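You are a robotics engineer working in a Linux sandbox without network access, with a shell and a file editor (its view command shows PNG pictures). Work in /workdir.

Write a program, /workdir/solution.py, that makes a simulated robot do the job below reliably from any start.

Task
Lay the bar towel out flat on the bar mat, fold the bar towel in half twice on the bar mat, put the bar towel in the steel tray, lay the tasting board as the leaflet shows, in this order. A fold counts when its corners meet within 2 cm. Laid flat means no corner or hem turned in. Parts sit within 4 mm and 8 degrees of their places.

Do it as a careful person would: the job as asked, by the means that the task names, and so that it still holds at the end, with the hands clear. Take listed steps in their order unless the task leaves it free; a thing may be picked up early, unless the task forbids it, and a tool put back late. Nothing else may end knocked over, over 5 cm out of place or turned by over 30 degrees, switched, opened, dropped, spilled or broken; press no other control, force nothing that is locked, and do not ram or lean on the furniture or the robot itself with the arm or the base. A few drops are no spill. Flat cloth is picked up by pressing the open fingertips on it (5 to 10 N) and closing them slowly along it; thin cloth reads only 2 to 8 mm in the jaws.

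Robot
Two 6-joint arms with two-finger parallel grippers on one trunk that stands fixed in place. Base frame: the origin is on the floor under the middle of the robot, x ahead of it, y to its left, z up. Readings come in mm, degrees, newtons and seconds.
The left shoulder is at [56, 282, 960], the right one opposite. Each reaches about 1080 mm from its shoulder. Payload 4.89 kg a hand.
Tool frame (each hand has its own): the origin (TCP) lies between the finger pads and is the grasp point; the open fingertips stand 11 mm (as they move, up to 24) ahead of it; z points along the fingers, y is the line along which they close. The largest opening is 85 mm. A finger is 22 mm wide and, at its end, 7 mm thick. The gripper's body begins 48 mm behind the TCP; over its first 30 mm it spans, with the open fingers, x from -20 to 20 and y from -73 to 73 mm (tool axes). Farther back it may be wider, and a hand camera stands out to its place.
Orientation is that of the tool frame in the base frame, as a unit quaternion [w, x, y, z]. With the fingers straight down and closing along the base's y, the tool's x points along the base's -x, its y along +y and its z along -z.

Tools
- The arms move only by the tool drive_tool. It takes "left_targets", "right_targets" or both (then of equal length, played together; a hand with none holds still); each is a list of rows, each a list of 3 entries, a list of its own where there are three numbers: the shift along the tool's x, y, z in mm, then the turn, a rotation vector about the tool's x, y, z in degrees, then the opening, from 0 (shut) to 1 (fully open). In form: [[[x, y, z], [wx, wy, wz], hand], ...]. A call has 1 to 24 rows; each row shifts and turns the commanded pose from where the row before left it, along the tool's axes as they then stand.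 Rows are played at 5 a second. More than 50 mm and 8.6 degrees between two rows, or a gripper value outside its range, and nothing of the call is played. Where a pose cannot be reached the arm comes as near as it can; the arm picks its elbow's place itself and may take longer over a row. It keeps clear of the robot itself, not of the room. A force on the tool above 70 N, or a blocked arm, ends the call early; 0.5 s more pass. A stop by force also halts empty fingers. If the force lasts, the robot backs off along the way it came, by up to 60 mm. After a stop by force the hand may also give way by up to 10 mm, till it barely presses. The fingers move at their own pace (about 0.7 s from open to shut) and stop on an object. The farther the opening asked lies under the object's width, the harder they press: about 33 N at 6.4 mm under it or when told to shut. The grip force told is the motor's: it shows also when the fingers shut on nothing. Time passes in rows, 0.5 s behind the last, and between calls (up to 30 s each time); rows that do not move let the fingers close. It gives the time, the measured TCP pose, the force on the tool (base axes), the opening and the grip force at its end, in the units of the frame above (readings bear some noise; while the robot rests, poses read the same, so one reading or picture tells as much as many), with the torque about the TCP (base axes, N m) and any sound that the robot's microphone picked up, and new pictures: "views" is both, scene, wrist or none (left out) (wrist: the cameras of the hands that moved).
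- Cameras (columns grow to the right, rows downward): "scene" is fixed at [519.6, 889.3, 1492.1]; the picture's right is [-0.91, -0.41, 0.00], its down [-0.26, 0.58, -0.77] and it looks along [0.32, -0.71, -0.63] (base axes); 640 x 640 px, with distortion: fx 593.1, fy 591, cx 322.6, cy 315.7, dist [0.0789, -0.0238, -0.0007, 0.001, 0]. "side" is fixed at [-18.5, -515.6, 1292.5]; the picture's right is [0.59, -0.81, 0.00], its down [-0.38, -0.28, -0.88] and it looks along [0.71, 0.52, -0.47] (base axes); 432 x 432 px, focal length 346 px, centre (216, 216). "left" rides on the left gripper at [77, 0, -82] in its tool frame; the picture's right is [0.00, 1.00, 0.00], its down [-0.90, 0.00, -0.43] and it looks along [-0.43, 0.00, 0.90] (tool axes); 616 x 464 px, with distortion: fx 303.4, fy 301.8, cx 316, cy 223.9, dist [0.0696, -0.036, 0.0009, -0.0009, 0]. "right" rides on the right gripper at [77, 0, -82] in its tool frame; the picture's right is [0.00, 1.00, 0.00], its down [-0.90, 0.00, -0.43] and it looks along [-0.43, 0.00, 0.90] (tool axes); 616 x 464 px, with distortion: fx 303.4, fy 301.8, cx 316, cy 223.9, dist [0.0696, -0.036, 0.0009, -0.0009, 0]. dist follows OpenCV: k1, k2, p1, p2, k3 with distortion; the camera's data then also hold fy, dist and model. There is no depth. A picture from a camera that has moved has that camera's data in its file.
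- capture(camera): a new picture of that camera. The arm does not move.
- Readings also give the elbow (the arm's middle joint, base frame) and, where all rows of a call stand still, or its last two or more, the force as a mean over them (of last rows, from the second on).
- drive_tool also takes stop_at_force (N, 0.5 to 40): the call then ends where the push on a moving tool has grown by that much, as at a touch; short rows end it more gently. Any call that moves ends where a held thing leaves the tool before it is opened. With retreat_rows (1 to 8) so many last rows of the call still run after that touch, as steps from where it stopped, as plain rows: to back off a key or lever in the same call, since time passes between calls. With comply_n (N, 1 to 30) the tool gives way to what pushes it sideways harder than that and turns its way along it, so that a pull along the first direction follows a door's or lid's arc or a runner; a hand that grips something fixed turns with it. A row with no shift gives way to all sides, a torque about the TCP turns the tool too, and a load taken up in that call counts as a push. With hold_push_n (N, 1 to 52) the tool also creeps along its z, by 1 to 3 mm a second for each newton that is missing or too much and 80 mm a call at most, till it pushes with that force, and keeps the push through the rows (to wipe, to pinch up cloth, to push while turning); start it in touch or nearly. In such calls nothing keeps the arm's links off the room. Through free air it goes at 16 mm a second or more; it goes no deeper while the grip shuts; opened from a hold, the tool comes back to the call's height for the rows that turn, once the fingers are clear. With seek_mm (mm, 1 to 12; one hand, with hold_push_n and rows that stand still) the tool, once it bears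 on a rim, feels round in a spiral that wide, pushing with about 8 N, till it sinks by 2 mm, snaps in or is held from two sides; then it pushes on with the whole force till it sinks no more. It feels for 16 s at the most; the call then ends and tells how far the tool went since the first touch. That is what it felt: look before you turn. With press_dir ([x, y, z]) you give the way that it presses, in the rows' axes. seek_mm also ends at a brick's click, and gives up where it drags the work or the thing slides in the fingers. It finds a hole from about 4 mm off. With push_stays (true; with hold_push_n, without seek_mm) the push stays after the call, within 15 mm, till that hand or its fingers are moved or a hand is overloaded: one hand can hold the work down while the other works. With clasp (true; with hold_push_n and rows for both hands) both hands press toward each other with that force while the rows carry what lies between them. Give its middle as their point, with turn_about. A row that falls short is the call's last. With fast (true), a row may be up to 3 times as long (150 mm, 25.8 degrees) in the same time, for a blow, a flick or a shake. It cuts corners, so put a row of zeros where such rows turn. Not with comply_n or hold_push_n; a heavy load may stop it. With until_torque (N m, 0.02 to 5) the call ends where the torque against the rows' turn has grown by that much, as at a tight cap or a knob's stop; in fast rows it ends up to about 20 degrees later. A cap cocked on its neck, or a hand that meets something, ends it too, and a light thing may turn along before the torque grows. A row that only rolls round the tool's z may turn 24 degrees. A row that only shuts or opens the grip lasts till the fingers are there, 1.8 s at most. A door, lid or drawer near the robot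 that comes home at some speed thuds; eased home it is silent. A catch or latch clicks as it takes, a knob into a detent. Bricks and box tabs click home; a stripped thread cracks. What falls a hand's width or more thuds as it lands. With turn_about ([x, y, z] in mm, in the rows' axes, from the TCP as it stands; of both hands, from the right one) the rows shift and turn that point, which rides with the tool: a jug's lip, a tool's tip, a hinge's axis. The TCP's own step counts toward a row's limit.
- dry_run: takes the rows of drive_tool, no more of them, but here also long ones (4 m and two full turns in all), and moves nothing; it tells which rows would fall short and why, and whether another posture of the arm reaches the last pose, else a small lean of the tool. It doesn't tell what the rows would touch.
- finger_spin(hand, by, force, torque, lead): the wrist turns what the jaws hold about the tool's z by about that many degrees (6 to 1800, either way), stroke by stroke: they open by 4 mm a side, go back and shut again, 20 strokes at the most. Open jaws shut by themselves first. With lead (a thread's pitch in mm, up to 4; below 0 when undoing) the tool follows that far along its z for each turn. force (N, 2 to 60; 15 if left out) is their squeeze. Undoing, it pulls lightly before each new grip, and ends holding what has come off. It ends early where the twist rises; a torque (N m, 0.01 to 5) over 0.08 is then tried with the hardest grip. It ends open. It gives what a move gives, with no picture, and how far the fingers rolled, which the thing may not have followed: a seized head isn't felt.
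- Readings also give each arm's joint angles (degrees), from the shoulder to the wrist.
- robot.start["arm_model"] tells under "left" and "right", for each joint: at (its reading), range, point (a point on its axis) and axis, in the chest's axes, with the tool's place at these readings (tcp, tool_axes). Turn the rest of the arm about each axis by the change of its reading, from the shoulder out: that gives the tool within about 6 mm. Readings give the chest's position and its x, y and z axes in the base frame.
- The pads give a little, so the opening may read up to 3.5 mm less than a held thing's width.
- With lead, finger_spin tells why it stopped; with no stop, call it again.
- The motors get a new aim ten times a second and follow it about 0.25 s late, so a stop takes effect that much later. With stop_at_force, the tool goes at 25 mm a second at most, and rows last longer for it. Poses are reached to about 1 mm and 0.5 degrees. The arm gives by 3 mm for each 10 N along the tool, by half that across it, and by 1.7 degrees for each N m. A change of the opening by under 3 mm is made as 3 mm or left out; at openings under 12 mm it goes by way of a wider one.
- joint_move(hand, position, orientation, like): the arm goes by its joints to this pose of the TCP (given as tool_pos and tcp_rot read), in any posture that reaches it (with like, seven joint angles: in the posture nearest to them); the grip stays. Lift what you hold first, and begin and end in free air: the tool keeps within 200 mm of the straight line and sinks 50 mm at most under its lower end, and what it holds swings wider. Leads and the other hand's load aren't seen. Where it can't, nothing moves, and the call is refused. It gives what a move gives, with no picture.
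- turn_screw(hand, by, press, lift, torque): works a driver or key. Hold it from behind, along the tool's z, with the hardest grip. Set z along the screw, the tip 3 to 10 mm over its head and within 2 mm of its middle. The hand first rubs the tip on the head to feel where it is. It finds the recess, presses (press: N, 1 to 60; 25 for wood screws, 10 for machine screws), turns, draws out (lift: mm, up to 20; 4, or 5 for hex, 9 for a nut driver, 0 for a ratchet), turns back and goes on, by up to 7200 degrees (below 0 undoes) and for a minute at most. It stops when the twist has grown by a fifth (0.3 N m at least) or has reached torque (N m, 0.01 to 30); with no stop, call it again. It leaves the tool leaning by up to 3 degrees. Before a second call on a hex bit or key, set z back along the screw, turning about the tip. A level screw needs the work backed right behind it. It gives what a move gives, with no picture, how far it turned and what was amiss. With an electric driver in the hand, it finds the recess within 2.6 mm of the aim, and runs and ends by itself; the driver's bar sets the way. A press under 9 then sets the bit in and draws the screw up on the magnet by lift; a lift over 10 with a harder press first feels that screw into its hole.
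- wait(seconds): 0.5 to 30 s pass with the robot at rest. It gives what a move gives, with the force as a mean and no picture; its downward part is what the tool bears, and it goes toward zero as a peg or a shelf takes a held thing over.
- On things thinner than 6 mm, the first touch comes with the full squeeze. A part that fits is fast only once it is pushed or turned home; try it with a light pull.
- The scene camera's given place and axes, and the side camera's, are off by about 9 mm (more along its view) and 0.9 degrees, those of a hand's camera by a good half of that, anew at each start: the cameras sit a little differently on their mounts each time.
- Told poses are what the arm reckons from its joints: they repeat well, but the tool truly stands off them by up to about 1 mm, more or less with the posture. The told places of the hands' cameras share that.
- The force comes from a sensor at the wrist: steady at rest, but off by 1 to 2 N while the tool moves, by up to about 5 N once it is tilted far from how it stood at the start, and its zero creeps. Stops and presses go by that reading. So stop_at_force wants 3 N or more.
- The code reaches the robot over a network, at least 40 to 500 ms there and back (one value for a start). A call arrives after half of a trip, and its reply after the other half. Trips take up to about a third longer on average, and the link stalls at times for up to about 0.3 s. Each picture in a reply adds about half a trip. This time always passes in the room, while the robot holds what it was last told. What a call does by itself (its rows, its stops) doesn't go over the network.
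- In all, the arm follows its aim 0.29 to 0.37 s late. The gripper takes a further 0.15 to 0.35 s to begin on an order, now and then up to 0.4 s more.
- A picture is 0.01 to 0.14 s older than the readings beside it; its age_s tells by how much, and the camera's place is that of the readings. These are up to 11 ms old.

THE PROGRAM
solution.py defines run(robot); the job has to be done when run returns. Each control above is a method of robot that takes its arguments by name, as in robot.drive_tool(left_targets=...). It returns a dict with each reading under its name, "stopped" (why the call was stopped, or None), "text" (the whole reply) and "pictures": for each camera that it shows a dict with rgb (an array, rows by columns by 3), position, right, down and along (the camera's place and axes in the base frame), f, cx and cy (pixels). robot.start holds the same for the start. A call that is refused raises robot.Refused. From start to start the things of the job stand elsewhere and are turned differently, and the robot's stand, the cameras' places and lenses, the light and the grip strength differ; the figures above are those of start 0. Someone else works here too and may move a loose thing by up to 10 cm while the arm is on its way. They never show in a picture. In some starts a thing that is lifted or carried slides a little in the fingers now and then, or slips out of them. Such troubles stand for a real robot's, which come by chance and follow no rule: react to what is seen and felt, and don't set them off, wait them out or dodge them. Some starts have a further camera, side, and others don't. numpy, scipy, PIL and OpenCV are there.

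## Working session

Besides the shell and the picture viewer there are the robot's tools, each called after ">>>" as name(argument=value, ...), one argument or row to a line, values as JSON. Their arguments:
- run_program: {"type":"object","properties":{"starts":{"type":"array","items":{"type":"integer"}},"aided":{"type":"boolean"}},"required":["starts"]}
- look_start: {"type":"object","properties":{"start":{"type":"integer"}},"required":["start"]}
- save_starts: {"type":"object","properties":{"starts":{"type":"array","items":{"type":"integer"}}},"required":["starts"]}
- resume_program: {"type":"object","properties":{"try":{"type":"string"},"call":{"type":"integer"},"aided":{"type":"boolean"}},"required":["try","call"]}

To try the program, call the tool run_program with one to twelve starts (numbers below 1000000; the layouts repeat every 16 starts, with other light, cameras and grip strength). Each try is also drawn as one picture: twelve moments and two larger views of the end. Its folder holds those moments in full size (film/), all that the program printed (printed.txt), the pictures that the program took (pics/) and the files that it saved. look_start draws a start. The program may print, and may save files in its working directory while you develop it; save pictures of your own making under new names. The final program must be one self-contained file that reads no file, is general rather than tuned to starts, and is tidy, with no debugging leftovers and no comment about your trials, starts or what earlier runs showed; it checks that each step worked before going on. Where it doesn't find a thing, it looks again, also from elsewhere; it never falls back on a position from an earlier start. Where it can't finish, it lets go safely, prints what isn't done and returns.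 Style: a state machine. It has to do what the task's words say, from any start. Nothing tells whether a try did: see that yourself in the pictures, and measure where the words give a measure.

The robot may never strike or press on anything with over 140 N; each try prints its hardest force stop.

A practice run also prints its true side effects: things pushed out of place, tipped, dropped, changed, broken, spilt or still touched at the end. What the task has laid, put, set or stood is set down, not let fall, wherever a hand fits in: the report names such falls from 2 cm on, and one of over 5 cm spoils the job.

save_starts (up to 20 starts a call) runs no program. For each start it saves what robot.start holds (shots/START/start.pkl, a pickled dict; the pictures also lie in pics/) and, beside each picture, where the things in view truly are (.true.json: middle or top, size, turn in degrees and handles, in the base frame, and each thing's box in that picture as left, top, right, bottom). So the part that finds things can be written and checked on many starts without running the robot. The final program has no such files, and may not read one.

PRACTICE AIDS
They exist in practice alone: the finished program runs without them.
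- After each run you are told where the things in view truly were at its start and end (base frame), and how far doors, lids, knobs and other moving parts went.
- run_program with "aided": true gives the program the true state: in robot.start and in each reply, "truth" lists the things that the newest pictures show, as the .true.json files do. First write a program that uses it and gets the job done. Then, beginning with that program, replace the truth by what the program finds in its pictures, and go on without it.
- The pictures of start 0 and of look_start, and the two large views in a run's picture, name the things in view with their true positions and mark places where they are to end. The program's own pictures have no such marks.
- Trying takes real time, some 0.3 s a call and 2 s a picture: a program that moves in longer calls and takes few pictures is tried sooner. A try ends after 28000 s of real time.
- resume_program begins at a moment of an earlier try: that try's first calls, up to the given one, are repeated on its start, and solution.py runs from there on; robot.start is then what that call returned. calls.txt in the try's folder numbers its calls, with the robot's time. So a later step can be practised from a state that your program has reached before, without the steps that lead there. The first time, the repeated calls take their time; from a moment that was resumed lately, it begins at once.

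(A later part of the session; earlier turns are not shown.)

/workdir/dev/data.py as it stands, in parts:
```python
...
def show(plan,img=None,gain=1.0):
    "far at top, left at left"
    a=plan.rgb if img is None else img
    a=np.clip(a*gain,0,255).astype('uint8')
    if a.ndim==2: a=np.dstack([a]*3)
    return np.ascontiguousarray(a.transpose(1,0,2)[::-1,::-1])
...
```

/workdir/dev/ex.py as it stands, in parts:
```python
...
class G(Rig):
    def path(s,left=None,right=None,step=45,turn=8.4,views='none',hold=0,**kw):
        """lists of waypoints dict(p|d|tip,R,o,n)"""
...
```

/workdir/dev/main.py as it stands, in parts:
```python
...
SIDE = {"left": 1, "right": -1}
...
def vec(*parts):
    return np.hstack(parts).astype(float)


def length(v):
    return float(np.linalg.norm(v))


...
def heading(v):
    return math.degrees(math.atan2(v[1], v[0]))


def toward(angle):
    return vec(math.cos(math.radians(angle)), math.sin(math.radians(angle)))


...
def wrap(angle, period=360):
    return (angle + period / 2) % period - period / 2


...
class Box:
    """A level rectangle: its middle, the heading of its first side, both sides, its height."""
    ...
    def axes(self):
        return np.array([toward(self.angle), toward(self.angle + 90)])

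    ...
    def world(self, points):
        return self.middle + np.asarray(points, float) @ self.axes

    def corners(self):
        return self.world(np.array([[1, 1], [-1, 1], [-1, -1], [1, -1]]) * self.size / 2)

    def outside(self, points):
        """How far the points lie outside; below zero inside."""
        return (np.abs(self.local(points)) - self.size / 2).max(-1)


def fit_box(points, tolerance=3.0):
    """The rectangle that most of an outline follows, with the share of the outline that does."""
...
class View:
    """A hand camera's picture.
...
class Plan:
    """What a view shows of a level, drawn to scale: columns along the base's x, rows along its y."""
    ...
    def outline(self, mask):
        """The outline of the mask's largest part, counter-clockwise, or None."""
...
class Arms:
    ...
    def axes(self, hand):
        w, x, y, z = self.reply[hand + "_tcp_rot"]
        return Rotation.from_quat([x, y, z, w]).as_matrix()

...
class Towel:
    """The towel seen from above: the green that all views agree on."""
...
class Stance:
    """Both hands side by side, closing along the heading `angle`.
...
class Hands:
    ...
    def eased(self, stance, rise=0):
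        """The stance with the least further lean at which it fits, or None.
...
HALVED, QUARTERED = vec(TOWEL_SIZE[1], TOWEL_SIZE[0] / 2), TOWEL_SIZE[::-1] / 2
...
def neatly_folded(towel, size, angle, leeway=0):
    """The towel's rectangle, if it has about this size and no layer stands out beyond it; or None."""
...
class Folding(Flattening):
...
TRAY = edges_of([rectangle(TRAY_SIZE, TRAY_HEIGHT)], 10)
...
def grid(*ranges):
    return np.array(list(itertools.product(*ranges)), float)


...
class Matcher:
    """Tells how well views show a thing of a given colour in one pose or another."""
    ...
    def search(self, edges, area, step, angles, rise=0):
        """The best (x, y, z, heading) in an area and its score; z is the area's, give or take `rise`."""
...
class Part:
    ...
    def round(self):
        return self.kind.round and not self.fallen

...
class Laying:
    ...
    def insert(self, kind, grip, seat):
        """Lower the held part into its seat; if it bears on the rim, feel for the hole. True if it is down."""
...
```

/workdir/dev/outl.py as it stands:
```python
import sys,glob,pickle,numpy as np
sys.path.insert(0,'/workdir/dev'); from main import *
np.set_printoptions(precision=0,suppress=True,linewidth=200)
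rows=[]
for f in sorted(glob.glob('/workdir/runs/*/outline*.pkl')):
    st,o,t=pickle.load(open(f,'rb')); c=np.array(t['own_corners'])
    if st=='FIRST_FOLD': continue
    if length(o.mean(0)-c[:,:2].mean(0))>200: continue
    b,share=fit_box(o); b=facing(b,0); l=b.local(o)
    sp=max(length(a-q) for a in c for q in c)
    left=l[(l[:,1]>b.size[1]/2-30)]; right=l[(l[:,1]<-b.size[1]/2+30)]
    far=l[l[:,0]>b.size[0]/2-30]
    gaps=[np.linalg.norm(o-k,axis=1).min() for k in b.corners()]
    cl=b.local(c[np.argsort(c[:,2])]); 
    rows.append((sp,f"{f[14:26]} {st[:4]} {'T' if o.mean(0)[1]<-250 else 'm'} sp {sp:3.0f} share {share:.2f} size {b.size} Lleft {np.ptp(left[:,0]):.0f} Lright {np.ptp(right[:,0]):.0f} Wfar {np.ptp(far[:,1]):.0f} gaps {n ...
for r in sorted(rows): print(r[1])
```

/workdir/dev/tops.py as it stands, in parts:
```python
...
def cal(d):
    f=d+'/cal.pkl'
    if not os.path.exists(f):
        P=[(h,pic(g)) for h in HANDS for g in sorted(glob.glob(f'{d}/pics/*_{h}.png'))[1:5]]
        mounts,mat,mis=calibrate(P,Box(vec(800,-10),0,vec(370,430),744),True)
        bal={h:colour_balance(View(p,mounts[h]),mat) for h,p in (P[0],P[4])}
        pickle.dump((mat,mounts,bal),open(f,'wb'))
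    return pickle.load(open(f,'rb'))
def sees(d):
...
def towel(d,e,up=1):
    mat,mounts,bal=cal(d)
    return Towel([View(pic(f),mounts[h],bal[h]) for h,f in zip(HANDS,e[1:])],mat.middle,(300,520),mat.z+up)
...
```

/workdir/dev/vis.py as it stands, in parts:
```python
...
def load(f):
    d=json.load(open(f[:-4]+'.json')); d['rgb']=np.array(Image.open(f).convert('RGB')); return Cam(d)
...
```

View /workdir/view/m.png

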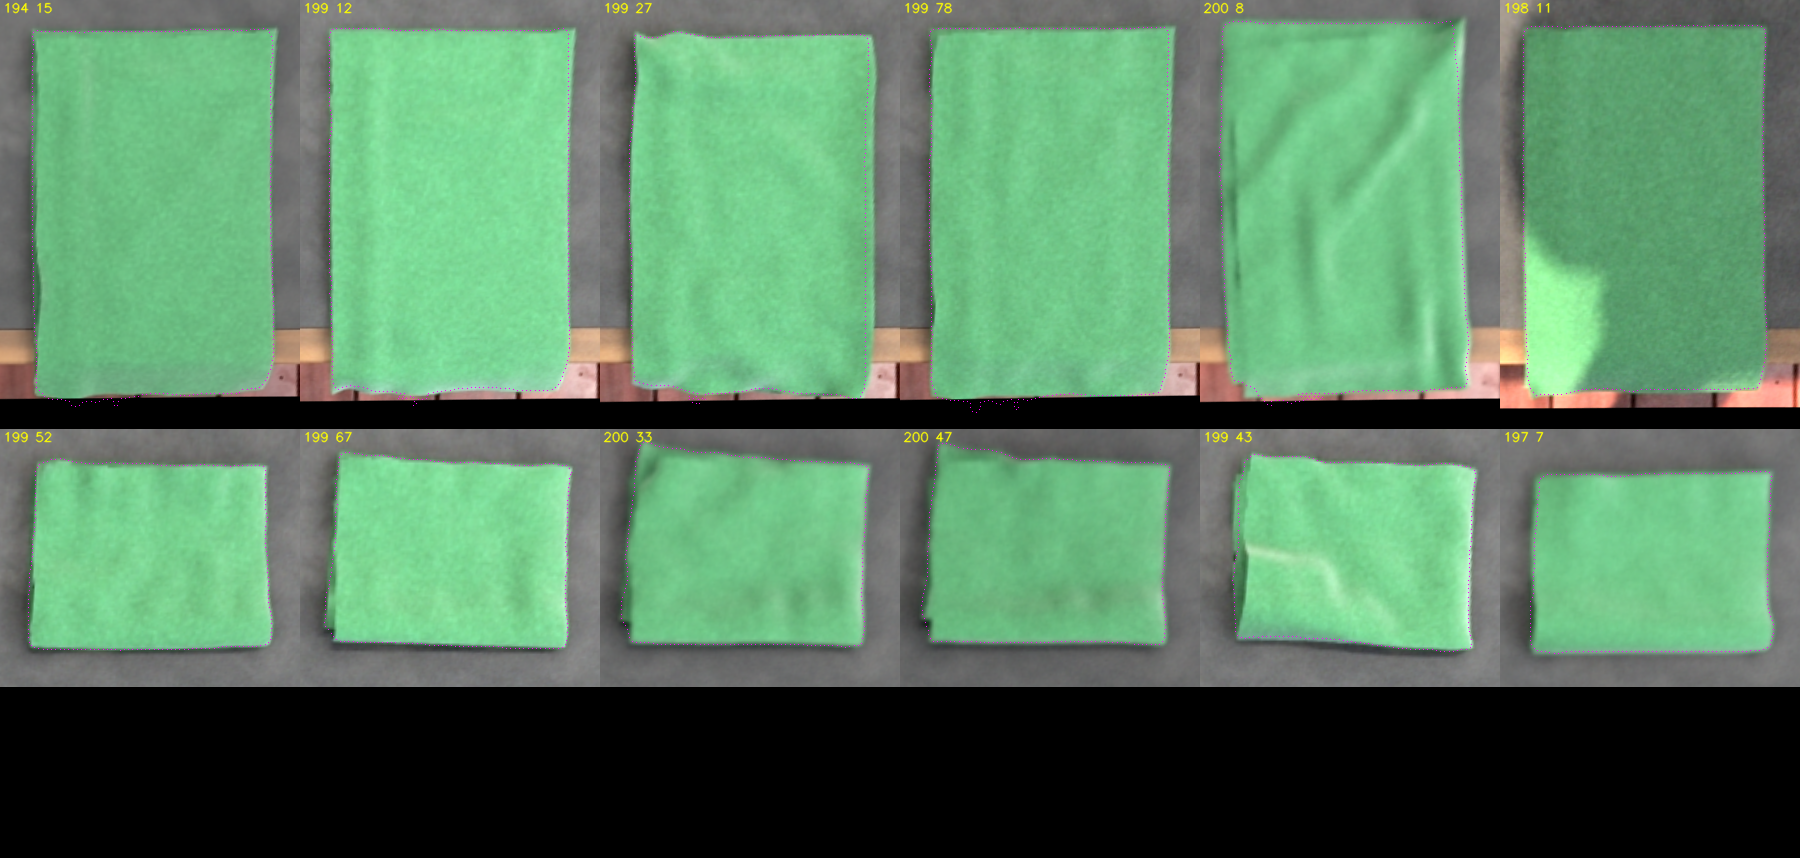

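```bash
cd /workdir && python3 dev/outl.py | cut -c1-200; (python3 dev/tops.py 075 201 & python3 dev/tops.py 075 197; wait); python3 dev/tops.py 075 200
```

```text
064_start167 SECO m sp   7 share 0.93 size [128. 164.] Lleft 128 Lright 129 Wfar 166 gaps [4. 2. 2. 1.] top 762 x [-6. -4. -3. -3.] y [ 0.  0. -3. -4.]
064_start167 STOW T sp   7 share 1.00 size [124. 164.] Lleft 126 Lright 126 Wfar 165 gaps [3. 2. 3. 0.] top 761 x [-2.  3.  2. -0.] y [-4.  1. -2.  0.]
064_start162 SECO m sp   8 share 0.96 size [127. 164.] Lleft 127 Lright 127 Wfar 164 gaps [4. 3. 2. 1.] top 763 x [-6. -3. -1. -3.] y [-3.  0. -4. -3.]
064_start162 STOW m sp   8 share 0.97 size [129. 164.] Lleft 130 Lright 128 Wfar 166 gaps [3. 2. 3. 1.] top 759 x [-7. -2. -1. -5.] y [-3.  2. -2. -0.]
066_start179 STOW T sp   8 share 0.99 size [129. 164.] Lleft 129 Lright 130 Wfar 166 gaps [5. 3. 4. 1.] top 759 x [-6. -1.  1. -4.] y [ 2.  4. -0. -1.]
066_start168 SECO m sp   9 share 0.99 size [127. 166.] Lleft 128 Lright 127 Wfar 165 gaps [3. 1. 3. 3.] top 760 x [ 2.  3.  2. -1.] y [-2. -0. -3. -2.]
066_start179 SECO m sp  10 share 1.00 size [128. 167.] Lleft 130 Lright 127 Wfar 167 gaps [4. 2. 3. 1.] top 759 x [-2.  2.  3. -1.] y [-0. -0. -2. -4.]
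064_start162 STOW m sp  10 share 0.97 size [127. 165.] Lleft 129 Lright 127 Wfar 167 gaps [3. 2. 3. 1.] top 762 x [-9. -4. -3. -1.] y [-5.  2. -0. -2.]
066_start168 STOW T sp  10 share 1.00 size [125. 162.] Lleft 128 Lright 125 Wfar 163 gaps [3. 2. 3. 4.] top 759 x [ 5.  7.  5. -1.] y [ 3.  5. -2.  0.]
064_start166 SECO m sp  11 share 0.97 size [125. 166.] Lleft 127 Lright 125 Wfar 165 gaps [3. 2. 2. 2.] top 760 x [1. 0. 1. 0.] y [-3. -0. -3. -1.]
064_start156 SECO m sp  12 share 0.97 size [127. 166.] Lleft 129 Lright 125 Wfar 167 gaps [2. 2. 2. 1.] top 761 x [-1. -0.  2. -0.] y [ -4.  -3. -12.  -3.]
066_start175 STOW T sp  12 share 1.00 size [128. 165.] Lleft 131 Lright 129 Wfar 167 gaps [1. 3. 4. 1.] top 759 x [-2.  3. -2.  2.] y [ 2.  3.  1. -1.]
066_start171 SECO m sp  13 share 0.95 size [131. 166.] Lleft 137 Lright 130 Wfar 167 gaps [2. 2. 4. 2.] top 762 x [-8. -0. -7.  2.] y [-4. -5. -3. -3.]
066_start172 SECO m sp  13 share 0.97 size [129. 163.] Lleft 131 Lright 129 Wfar 163 gaps [1. 1. 2. 3.] top 761 x [-2. -6.  1. -5.] y [ 2. -1.  0. -2.]
066_start172 SECO m sp  13 share 1.00 size [128. 166.] Lleft 131 Lright 128 Wfar 168 gaps [1. 3. 3. 0.] top 762 x [-5. -1.  2.  0.] y [-1. -1. -0. -1.]
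066_start175 SECO m sp  13 share 0.96 size [129. 165.] Lleft 130 Lright 129 Wfar 166 gaps [2. 2. 3. 2.] top 760 x [-3.  1. -4. -3.] y [ 0.  1. -1. -3.]
064_start163 STOW T sp  13 share 0.95 size [126. 164.] Lleft 129 Lright 127 Wfar 165 gaps [2. 3. 3. 4.] top 761 x [-8. -2.  2. -1.] y [-0.  5. -2.  2.]
064_start162 STOW T sp  13 share 0.97 size [126. 164.] Lleft 128 Lright 127 Wfar 166 gaps [2. 3. 4. 1.] top 761 x [-11.  -2.  -4.   1.] y [-2.  4.  1. -1.]
066_start176 SECO m sp  13 share 0.97 size [128. 165.] Lleft 131 Lright 128 Wfar 166 gaps [7. 4. 2. 2.] top 768 x [  1.  -5. -10.  -8.] y [-4.  3.  3.  2.]
066_start177 SECO m sp  13 share 0.97 size [126. 166.] Lleft 125 Lright 129 Wfar 168 gaps [6. 3. 0. 3.] top 770 x [-3. -7. -4. -8.] y [ 1. -4. -5.  0.]
066_start172 STOW T sp  14 share 0.96 size [124. 162.] Lleft 127 Lright 125 Wfar 164 gaps [2. 2. 4. 3.] top 761 x [ 6.  3.  3. -3.] y [ 2.  1. -3. -3.]
066_start173 SECO m sp  14 share 1.00 size [127. 164.] Lleft 128 Lright 126 Wfar 165 gaps [3. 2. 2. 2.] top 761 x [ 0.  0. -2. -3.] y [-0. -3. -4. -1.]
064_start159 STOW T sp  14 share 0.95 size [126. 165.] Lleft 126 Lright 129 Wfar 167 gaps [4. 4. 3. 1.] top 763 x [ 3. -8. -6. -6.] y [-6. -2.  5.  2.]
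066_start177 STOW T sp  14 share 0.83 size [112. 163.] Lleft 124 Lright 114 Wfar 164 gaps [3. 1. 2. 2.] top 775 x [ 6.  5. -6.  2.] y [ 2.  1.  2. -5.]
066_start177 STOW T sp  14 share 0.84 size [118. 164.] Lleft 123 Lright 119 Wfar 166 gaps [1. 2. 1. 2.] top 775 x [ 5.  4. -7.  1.] y [-3. -4. -2. -9.]
066_start173 STOW T sp  14 share 0.99 size [125. 164.] Lleft 129 Lright 126 Wfar 166 gaps [1. 3. 4. 4.] top 761 x [ 4.  4.  2. -1.] y [ 4.  2. -3. -0.]
064_start163 STOW m sp  15 share 0.96 size [128. 164.] Lleft 129 Lright 129 Wfar 166 gaps [2. 3. 3. 3.] top 761 x [-8. -5.  1. -1.] y [-6.  3. -4.  1.]
064_start157 SECO m sp  15 share 0.96 size [124. 163.] Lleft 126 Lright 123 Wfar 162 gaps [4. 2. 2. 2.] top 767 x [-12.   3. -12.  -2.] y [ 0. -0. -1. -5.]
066_start170 SECO m sp  15 share 0.97 size [128. 165.] Lleft 129 Lright 128 Wfar 166 gaps [3. 1. 2. 1.] top 760 x [-2.  0.  1. -3.] y [-2. -3. -3. -4.]
064_start159 STOW m sp  16 share 0.93 size [129. 165.] Lleft 131 Lright 128 Wfar 169 gaps [7. 3. 4. 1.] top 765 x [  1. -14. -11. -10.] y [-6. -4.  3.  2.]
064_start163 SECO m sp  17 share 0.96 size [128. 163.] Lleft 130 Lright 127 Wfar 163 gaps [3. 3. 3. 4.] top 764 x [-6. -7. -1.  0.] y [ 5.  4. -0. -3.]
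064_start165 STOW m sp  17 share 0.95 size [129. 161.] Lleft 131 Lright 128 Wfar 164 gaps [0. 5. 3. 1.] top 768 x [ -6. -10. -14.   3.] y [0. 7. 3. 4.]
066_start176 STOW T sp  18 share 0.89 size [125. 163.] Lleft 130 Lright 127 Wfar 169 gaps [4. 1. 3. 4.] top 762 x [ 7.  5.  3. -8.] y [ 4.  4. -8. -1.]
066_start176 STOW T sp  18 share 0.90 size [128. 168.] Lleft 128 Lright 130 Wfar 175 gaps [3. 5. 0. 6.] top 762 x [  2.  -0.  -2. -13.] y [ -1.  -1. -13.  -6.]
064_start159 STOW m sp  18 share 0.91 size [131. 165.] Lleft 133 Lright 129 Wfar 170 gaps [8. 4. 4. 3.] top 764 x [  1. -15. -10. -12.] y [-5. -0.  2.  3.]
064_start156 STOW m sp  18 share 0.97 size [129. 164.] Lleft 131 Lright 129 Wfar 168 gaps [4. 1. 2. 3.] top 765 x [ -5.   2. -12. -13.] y [ -5.  -3. -11.  -4.]
064_start165 STOW m sp  18 share 0.96 size [128. 162.] Lleft 131 Lright 128 Wfar 166 gaps [1. 3. 2. 2.] top 769 x [ -7. -12. -14.   4.] y [3. 7. 3. 4.]
064_start165 SECO m sp  18 share 0.94 size [127. 164.] Lleft 133 Lright 126 Wfar 165 gaps [1. 1. 1. 3.] top 769 x [-11. -12. -10.   5.] y [3. 4. 2. 0.]
064_start159 SECO m sp  18 share 0.93 size [126. 163.] Lleft 130 Lright 125 Wfar 163 gaps [6. 1. 1. 4.] top 766 x [  1. -17. -14.  -8.] y [-4. -0.  2. -3.]
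066_start178 STOW T sp  19 share 0.95 size [127. 162.] Lleft 130 Lright 127 Wfar 163 gaps [0. 4. 5. 1.] top 762 x [-3.  7.  5. -3.] y [1. 1. 1. 1.]
066_start170 STOW T sp  19 share 1.00 size [127. 164.] Lleft 126 Lright 129 Wfar 164 gaps [4. 2. 3. 2.] top 761 x [ 4.  5. -3. -7.] y [ 1.  0. -1. -4.]
064_start166 STOW m sp  20 share 0.92 size [132. 167.] Lleft 131 Lright 136 Wfar 171 gaps [1. 5. 0. 7.] top 767 x [ -5.   1. -16. -17.] y [-1.  2. -6. -5.]
066_start178 SECO m sp  22 share 0.96 size [128. 165.] Lleft 130 Lright 127 Wfar 165 gaps [1. 2. 3. 3.] top 765 x [-3.  6.  2. -5.] y [-2. -1. -1. -3.]
064_start166 STOW T sp  23 share 0.91 size [128. 166.] Lleft 132 Lright 131 Wfar 169 gaps [2. 4. 1. 8.] top 765 x [  8.  -6. -13. -14.] y [ 3. -2. -5. -3.]
064_start156 STOW m sp  24 share 0.94 size [135. 163.] Lleft 136 Lright 134 Wfar 169 gaps [4. 2. 2. 6.] top 765 x [ -9.   0. -18. -21.] y [ -5.   1. -10.  -2.]
064_start156 STOW T sp  25 share 0.92 size [134. 163.] Lleft 132 Lright 137 Wfar 165 gaps [5. 5. 2. 5.] top 767 x [-21.   0. -20. -22.] y [ 0.  4. -8. -3.]
064_start163 STOW m sp  25 share 0.92 size [128. 165.] Lleft 133 Lright 128 Wfar 166 gaps [5. 3. 3. 4.] top 769 x [-12.  -8.  -0.  -3.] y [-4.  1. -6. -2.]
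066_start170 SECO m sp  34 share 0.97 size [128. 166.] Lleft 131 Lright 130 Wfar 166 gaps [4. 1. 1. 1.] top 767 x [-18.  -2.  -3.  -7.] y [  2.   0.  -3. -21.]
064_start157 STOW T sp  36 share 0.73 size [123. 168.] Lleft 130 Lright 120 Wfar 167 gaps [6. 5. 5. 7.] top 769 x [ 12. -23.  -3. -17.] y [-13.  -3.  -1.   1.]
064_start157 STOW T sp  36 share 0.79 size [119. 165.] Lleft 120 Lright 128 Wfar 165 gaps [11.  4.  3.  7.] top 769 x [ 11. -24.  -4. -18.] y [-6.  1.  4.  5.]
064_start165 STOW T sp  39 share 0.88 size [128. 161.] Lleft 132 Lright 141 Wfar 163 gaps [1. 5. 5. 2.] top 776 x [-30.   1.   9. -12.] y [2. 7. 3. 5.]
064_start165 STOW T sp  39 share 0.89 size [127. 167.] Lleft 131 Lright 126 Wfar 175 gaps [2. 7. 7. 0.] top 776 x [-33.  -1.   6. -14.] y [-3.  1. -3. -0.]
36
45
59
```

View /workdir/view/t201.png

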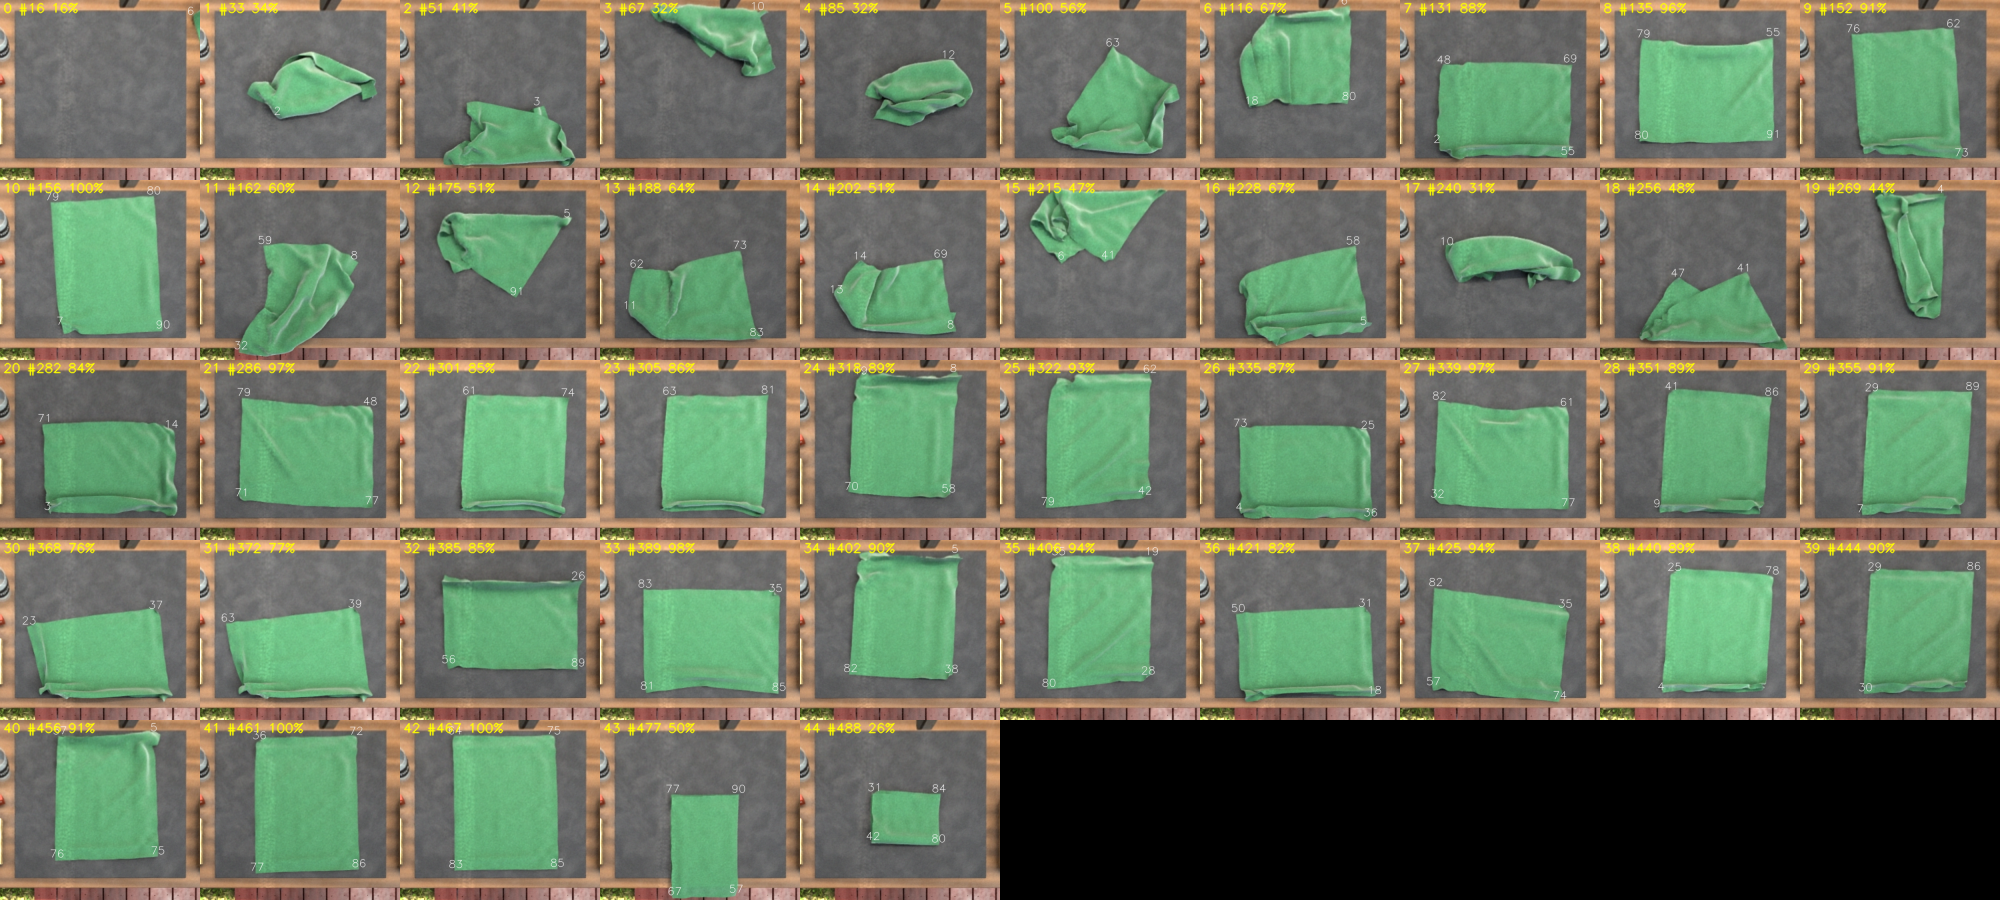

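View /workdir/view/t197.png

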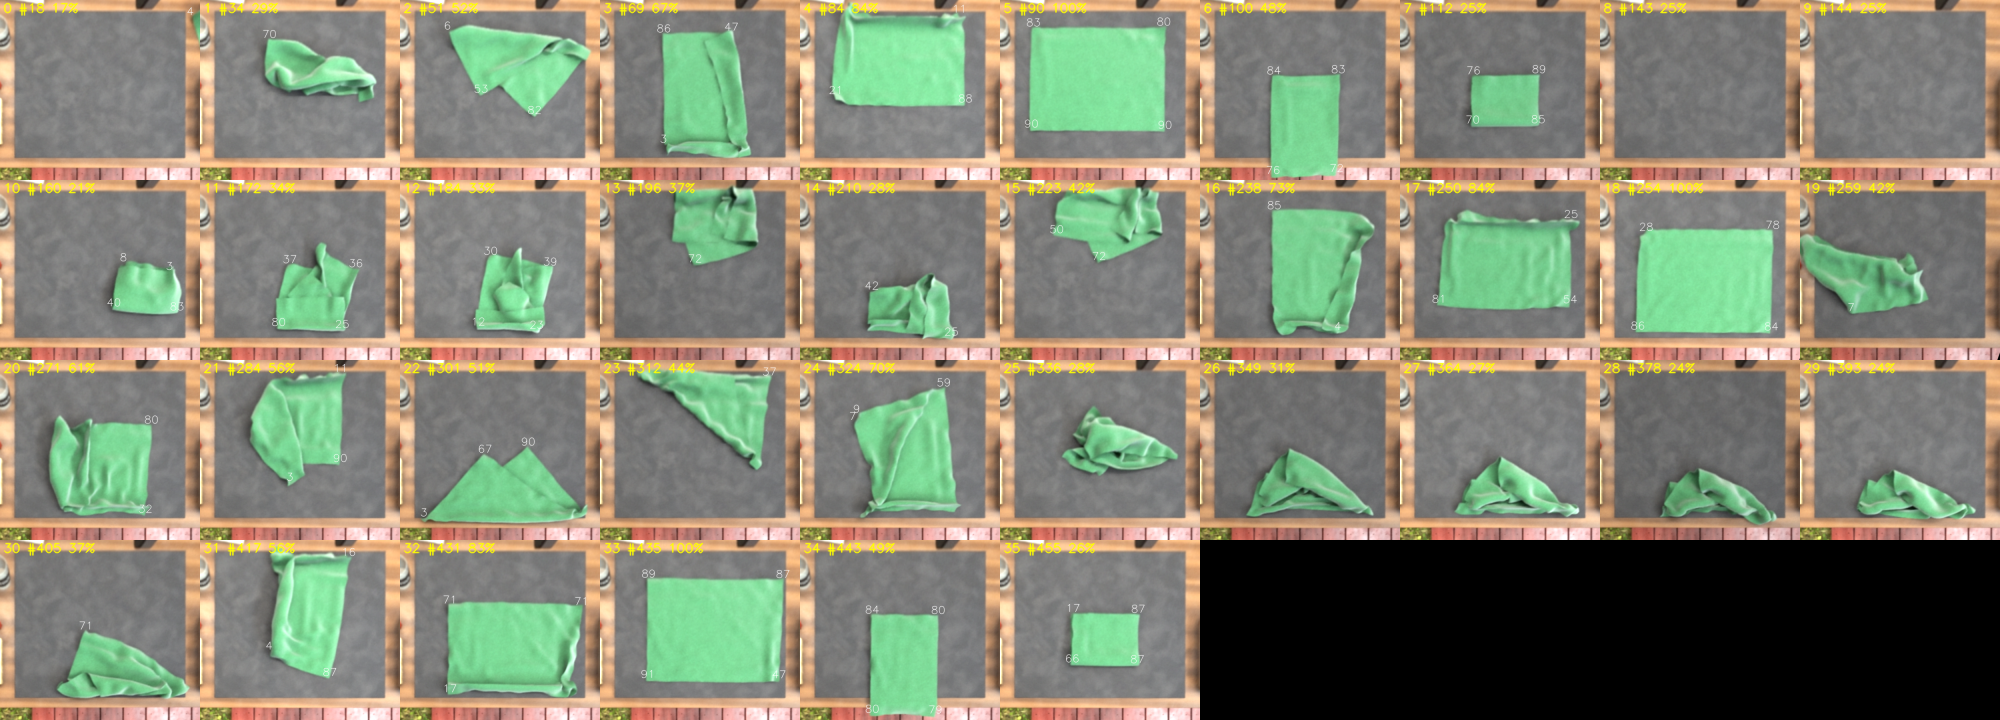

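```bash
cd /workdir && cat dev/fake.py; cat > dev/t_brush.py <<'E'
import sys; sys.path.insert(0,'/workdir/dev')
from tops import *
class R: start=pickle.load(open('/workdir/shots/0/start.pkl','rb'))
for s,k in [(197,18),(199,21),(199,62),(201,10),(201,41),(201,42),(201,8),(201,33),(194,12)]:
    d=f'/workdir/runs/075_start{s}'; S=sees(d); t=towel(d,S[k]); mat=cal(d)[0]
    box,share=fit_box(t.outline); gaps=np.linalg.norm(t.outline-box.corners()[:,None],axis=2).min(1)
    print(s,k,S[k][0],S[k+1][0],'share',round(share,2),box.size,round(box.angle,1),'gaps',gaps,'in',round(box.outside(t.outline).min(),1),'out',round(mat.outside(t.outline).max(),1),[(c.point.round(),round(c.clean,2),round(length(c.point-c.tip),1)) for c in t.corners])
    w=Folding(Arms(R),mat); i=gaps.argmax(); corner,out=box.corners()[i],toward(box.angle+45+90*i); hand="left" if out@mat.axes[1]>0 else "right"; inset=2*gaps.max()+26
    print('   ',hand,w.eased(Stance(corner-(inset+95)*out,wrap(heading(SIDE[hand]*out)-90),190),60))
d='/workdir/runs/075_start197'; mat,mo,bal=cal(d); main.note=print
F=[f for f in sorted(glob.glob(d+'/pics/*_right.png')) if 112<int(f[-13:-10])<143]; print([f[-13:] for f in F])
V=[View(pic(f),mo['right'],bal['right']) for f in F]
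print(Matcher(V[:2],'steel').search(TRAY,Box(mat.world((-40,-375)),0,vec(300,240),740),8,np.arange(-42,43,6)))
t=Towel(V[-2:],vec(725,-375),260,754); print(neatly_folded(t,QUARTERED,0))
im=show(t.plan,gain=1.4)
for x in t.outline[::3]: cv2.circle(im,px(t.plan,x),0,(255,0,255),-1)
grid([im,show(Plan(V[-1],vec(725,-375),260,754),gain=1.4)],2,scale=1.5)
E
python3 dev/t_brush.py; awk 'NR>222 && NR<250{printf "%s:%s ", $1,$2}' runs/075_start197/calls.txt
```

```text
import pickle
from main import *
class R: start=pickle.load(open('/workdir/shots/0/start.pkl','rb'))
arms=Arms(R)
197 18 254 259 share 0.94 [256.7 336.4] -0.6 gaps [19.8  0.3  2.6  2.1] in -14.3 out -11.9 [(array([ 887., -191.]), 0.78, 4.8), (array([884., 135.]), 0.28, 8.5), (array([630., 151.]), 0.86, 2.0), (array([ 629., -185.]), 0.84, 0.6)]
    left Stance(middle=array([773.2,  34.8]), angle=-45.566839428710836, span=190, up=0.0, splay=(np.float64(4.0), np.float64(4.0)), tilt=0.0, flip=(0, 0))
199 21 265 271 share 0.99 [256.2 335. ] -0.9 gaps [1.  9.  2.2 3.7] in -6.4 out -32.5 [(array([ 903., -186.]), 0.84, 1.3), (array([913., 151.]), 0.82, 2.5), (array([655., 149.]), 0.66, 7.0), (array([ 650., -179.]), 0.74, 0.1)]
    left Stance(middle=array([751.2,  51.9]), angle=44.134800880250395, span=190, up=0.0, splay=(np.float64(4.0), np.float64(4.0)), tilt=0.0, flip=(0, 0))
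199 62 683 688 share 0.99 [258.5 336.3] -0.2 gaps [8.6 0.5 1.1 2.4] in -6.2 out -12.5 [(array([ 888., -199.]), 0.81, 2.3), (array([890., 138.]), 0.54, 8.4), (array([630., 141.]), 0.87, 2.1), (array([ 629., -196.]), 0.92, 1.4)]
    left Stance(middle=array([792.4,  41.1]), angle=-45.20195114319142, span=190, up=0.0, splay=(np.float64(4.0), np.float64(4.0)), tilt=0.0, flip=(0, 0))
201 10 156 162 share 0.9 [337.5 257.7] 3.5 gaps [ 1.  15.6  0.8  2.1] in -15.6 out -9.1 [(array([ 972., -143.]), 0.8, 3.0), (array([955., 114.]), 0.79, 1.4), (array([643.,  86.]), 0.07, 0.9), (array([ 633., -166.]), 0.9, 2.0)]
    left Stance(middle=array([732.3,  -8.3]), angle=48.491723134395414, span=190, up=0.0, splay=(np.float64(4.0), np.float64(4.0)), tilt=0.0, flip=(0, 0))
201 41 461 467 share 0.93 [336.4 255.6] 1.1 gaps [14.3  0.7  2.8  3.3] in -10.1 out -11.1 [(array([ 972., -150.]), 0.72, 4.8), (array([966.,  99.]), 0.36, 9.8), (array([627., 102.]), 0.77, 1.6), (array([ 637., -154.]), 0.86, 0.6)]
    left Stance(middle=array([862.6,  -1. ]), angle=-43.8783262353696, span=190, up=0.0, splay=(np.float64(-18.0), np.float64(10.0)), tilt=0.0, flip=(0, 0))
201 42 467 477 share 0.91 [334.4 256.4] 0.7 gaps [1.4 0.5 1.9 7.9] in -6.4 out -10.1 [(array([ 974., -144.]), 0.75, 5.5), (array([973., 110.]), 0.64, 5.4), (array([635., 104.]), 0.83, 0.8), (array([ 638., -151.]), 0.85, 0.6)]
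    right Stance(middle=array([874.4, -53.3]), angle=45.749540123252615, span=190, up=0.0, splay=(np.float64(4.0), np.float64(-12.0)), tilt=0.0, flip=(0, 0))
201 8 135 152 share 0.83 [242.5 333.7] 0.4 gaps [4.4 4.1 4.5 0.6] in -4.1 out -32.6 [(array([ 918., -190.]), 0.55, 3.0), (array([913., 138.]), 0.79, 3.3), (array([658., 139.]), 0.8, 0.4), (array([ 659., -191.]), 0.91, 1.7)]
    right Stance(middle=array([747.9, -99.8]), angle=-44.58977111616065, span=190, up=0.0, splay=(np.float64(4.0), np.float64(4.0)), tilt=0.0, flip=(0, 0))
201 33 389 402 share 0.78 [251.4 336.5] -0.1 gaps [ 0.7  5.2  0.4 14.7] in -10.4 out -11.3 [(array([ 882., -202.]), 0.35, 9.6), (array([888., 132.]), 0.83, 1.8), (array([630., 128.]), 0.81, 2.5), (array([ 627., -205.]), 0.85, 1.5)]
    right Stance(middle=array([780. , -98.7]), angle=44.867420622071535, span=190, up=0.0, splay=(np.float64(4.0), np.float64(4.0)), tilt=0.0, flip=(0, 0))
194 12 179 193 share 0.85 [253.1 335.5] -1.7 gaps [0.7 2.9 5.9 6.3] in -11.2 out -20.7 [(array([ 897., -204.]), 0.18, 4.7), (array([906., 129.]), 0.93, 1.3), (array([650., 138.]), 0.8, 4.5), (array([ 645., -195.]), 0.56, 0.7)]
    right Stance(middle=array([ 802.2, -109.3]), angle=43.32144627046131, span=190, up=0.0, splay=(np.float64(4.0), np.float64(4.0)), tilt=0.0, flip=(0, 0))
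['114_right.png', '116_right.png', '140_right.png', '142_right.png']
(array([ 723.3, -374.3,  740. ,   -0.3]), 0.8472991239947867)
NEAT? [ 726.8 -367.6] -1.0 [125.9 159.5] 95 128.0 167.1 2.5
None
223:728.4 224:731.7 225:735.9 226:737.4 227:742.7 228:746.0 229:749.0 230:750.5 231:756.3 232:758.6 233:760.8 234:762.5 235:764.1 236:767.5 237:771.2 238:772.9 239:776.3 240:783.8 241:790.7 242:797.6 243:804.5 244:808.1 245:814.1 246:815.9 247:821.7 248:823.1 249:825.2 
```

View /workdir/view/m.png

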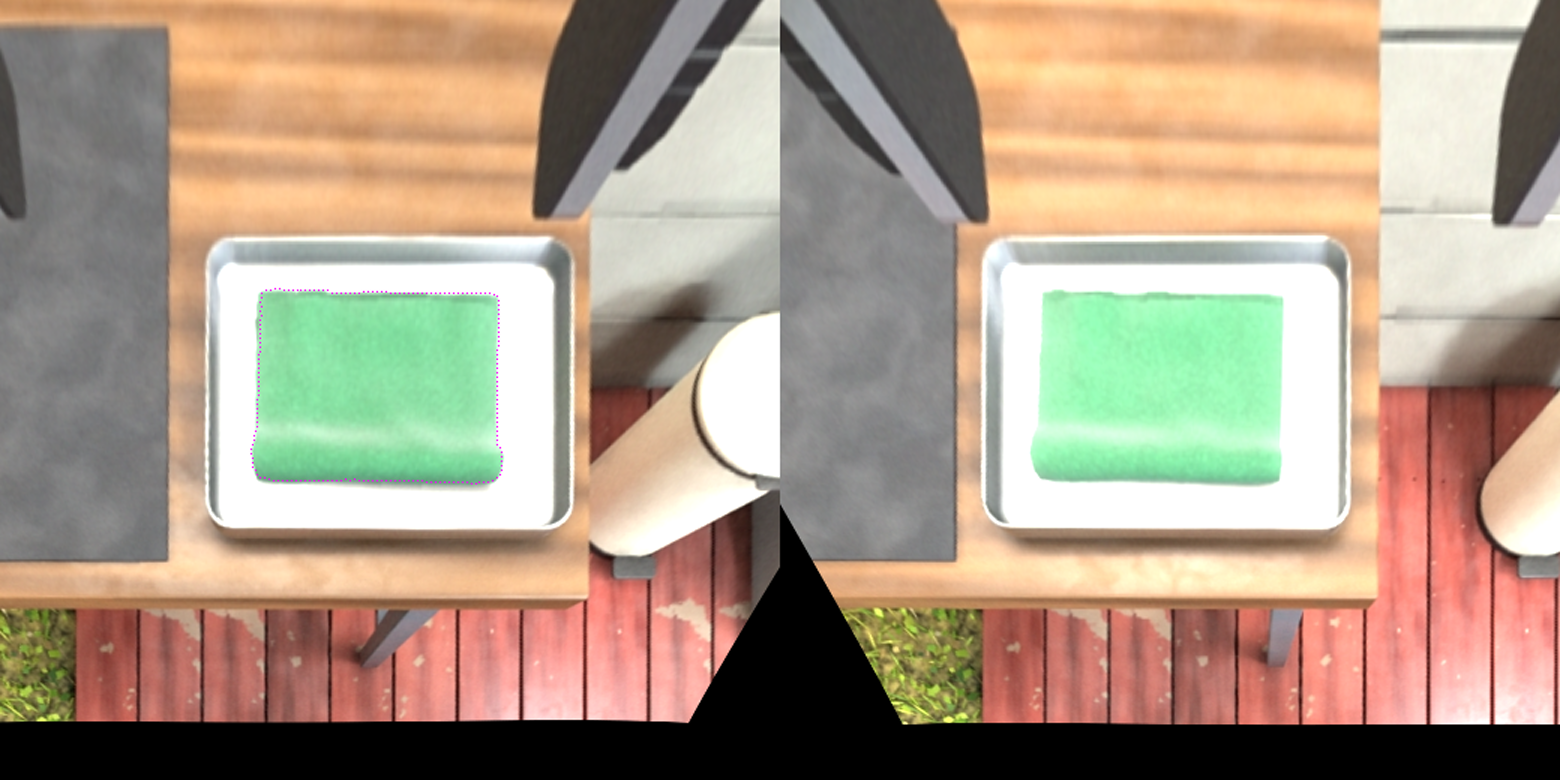

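```bash
cd /workdir && python3 - <<'E'
import glob,re
for f in sorted(glob.glob('runs/*/log.txt')):
    L=[l.strip() for l in open(f)]
    for i,l in enumerate(L):
        if ' BRUSH' in l:
            nxt=[x for x in L[i+1:] if 'flat?' in x][:1]; eq=[x for x in L[i+1:] if x.startswith('==')][:1]
            ex=[x[:80] for x in L[i+1:i+3] if x.startswith('!!')]
            print(f[5:17],l[:40],'->',re.sub(r'.*flat\?','',nxt[0])[:60] if nxt else '',eq[0].split('open')[-1] if eq else '',ex)
E
for s in 197; do python3 - <<'E'
import numpy as np
T=[float(l.split()[1]) for l in open('/workdir/runs/075_start197/calls.txt')]
for t in (211,239,272,355,1277,1305): print(t,int(np.argmin(np.abs(np.array(T)-t)))+1)
print([(i+1,round(T[i]-T[i-1],1)) for i in range(215,250)])
E
done; ls runs/075_start197/film
```

```text
071_start169 285s #1 BRUSH 3 13 True o 85.3 85.3 ->  1.0 [4. 1. 2. 0.] [256. 336.] -2.7 o 85.3 85.3  1.0 top 754 []
211 64
239 72
272 82
355 108
1277 377
1305 385
[(216, 4.5), (217, 4.2), (218, 3.1), (219, 2.0), (220, 6.0), (221, 2.3), (222, 2.2), (223, 1.7), (224, 3.3), (225, 4.2), (226, 1.5), (227, 5.3), (228, 3.3), (229, 3.0), (230, 1.5), (231, 5.8), (232, 2.3), (233, 2.2), (234, 1.7), (235, 1.6), (236, 3.4), (237, 3.7), (238, 1.7), (239, 3.4), (240, 7.5), (241, 6.9), (242, 6.9), (243, 6.9), (244, 3.6), (245, 6.0), (246, 1.8), (247, 5.8), (248, 1.4), (249, 2.1), (250, 1.8)]
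00_0s.png
01_52s.png
02_95s.png
03_163s.png
04_262s.png
05_373s.png
06_593s.png
07_776s.png
08_965s.png
09_1193s.png
10_1395s.png
11_1702s.png
```

```bash
cd /workdir; ls src dev; wc -l src/*.py solution.py
```

```text
dev:
__pycache__
base.py
batch.py
bdata.py
boardtest.py
bsum.py
build.py
closes.py
data.py
ex.py
fake.py
final.py
finds.py
fold2.py
folds.py
full.py
harness.py
last.sh
main.py
mont.py
neat.py
outl.py
outl1.py
pick.py
queue.txt
scoops.py
see.sh
stages.py
sum.py
t_black.py
t_brush.py
t_cal.py
t_col.py
t_empty.py
t_pair.py
t_plan.py
t_room.py
t_tilt.py
t_tow.py
tops.py
vis.py
xlay.py
zoomq.py

src:
a_geometry.py
b_camera.py
c_arms.py
d_towel_sight.py
e_survey.py
f_towel_work.py
g_flatten.py
h_fold.py
i_things.py
j_board.py
k_job.py
z_dev.py
   116 src/a_geometry.py
   199 src/b_camera.py
   166 src/c_arms.py
    99 src/d_towel_sight.py
    57 src/e_survey.py
   156 src/f_towel_work.py
   224 src/g_flatten.py
   207 src/h_fold.py
   181 src/i_things.py
   440 src/j_board.py
   105 src/k_job.py
     3 src/z_dev.py
  1903 solution.py
  3856 total
```

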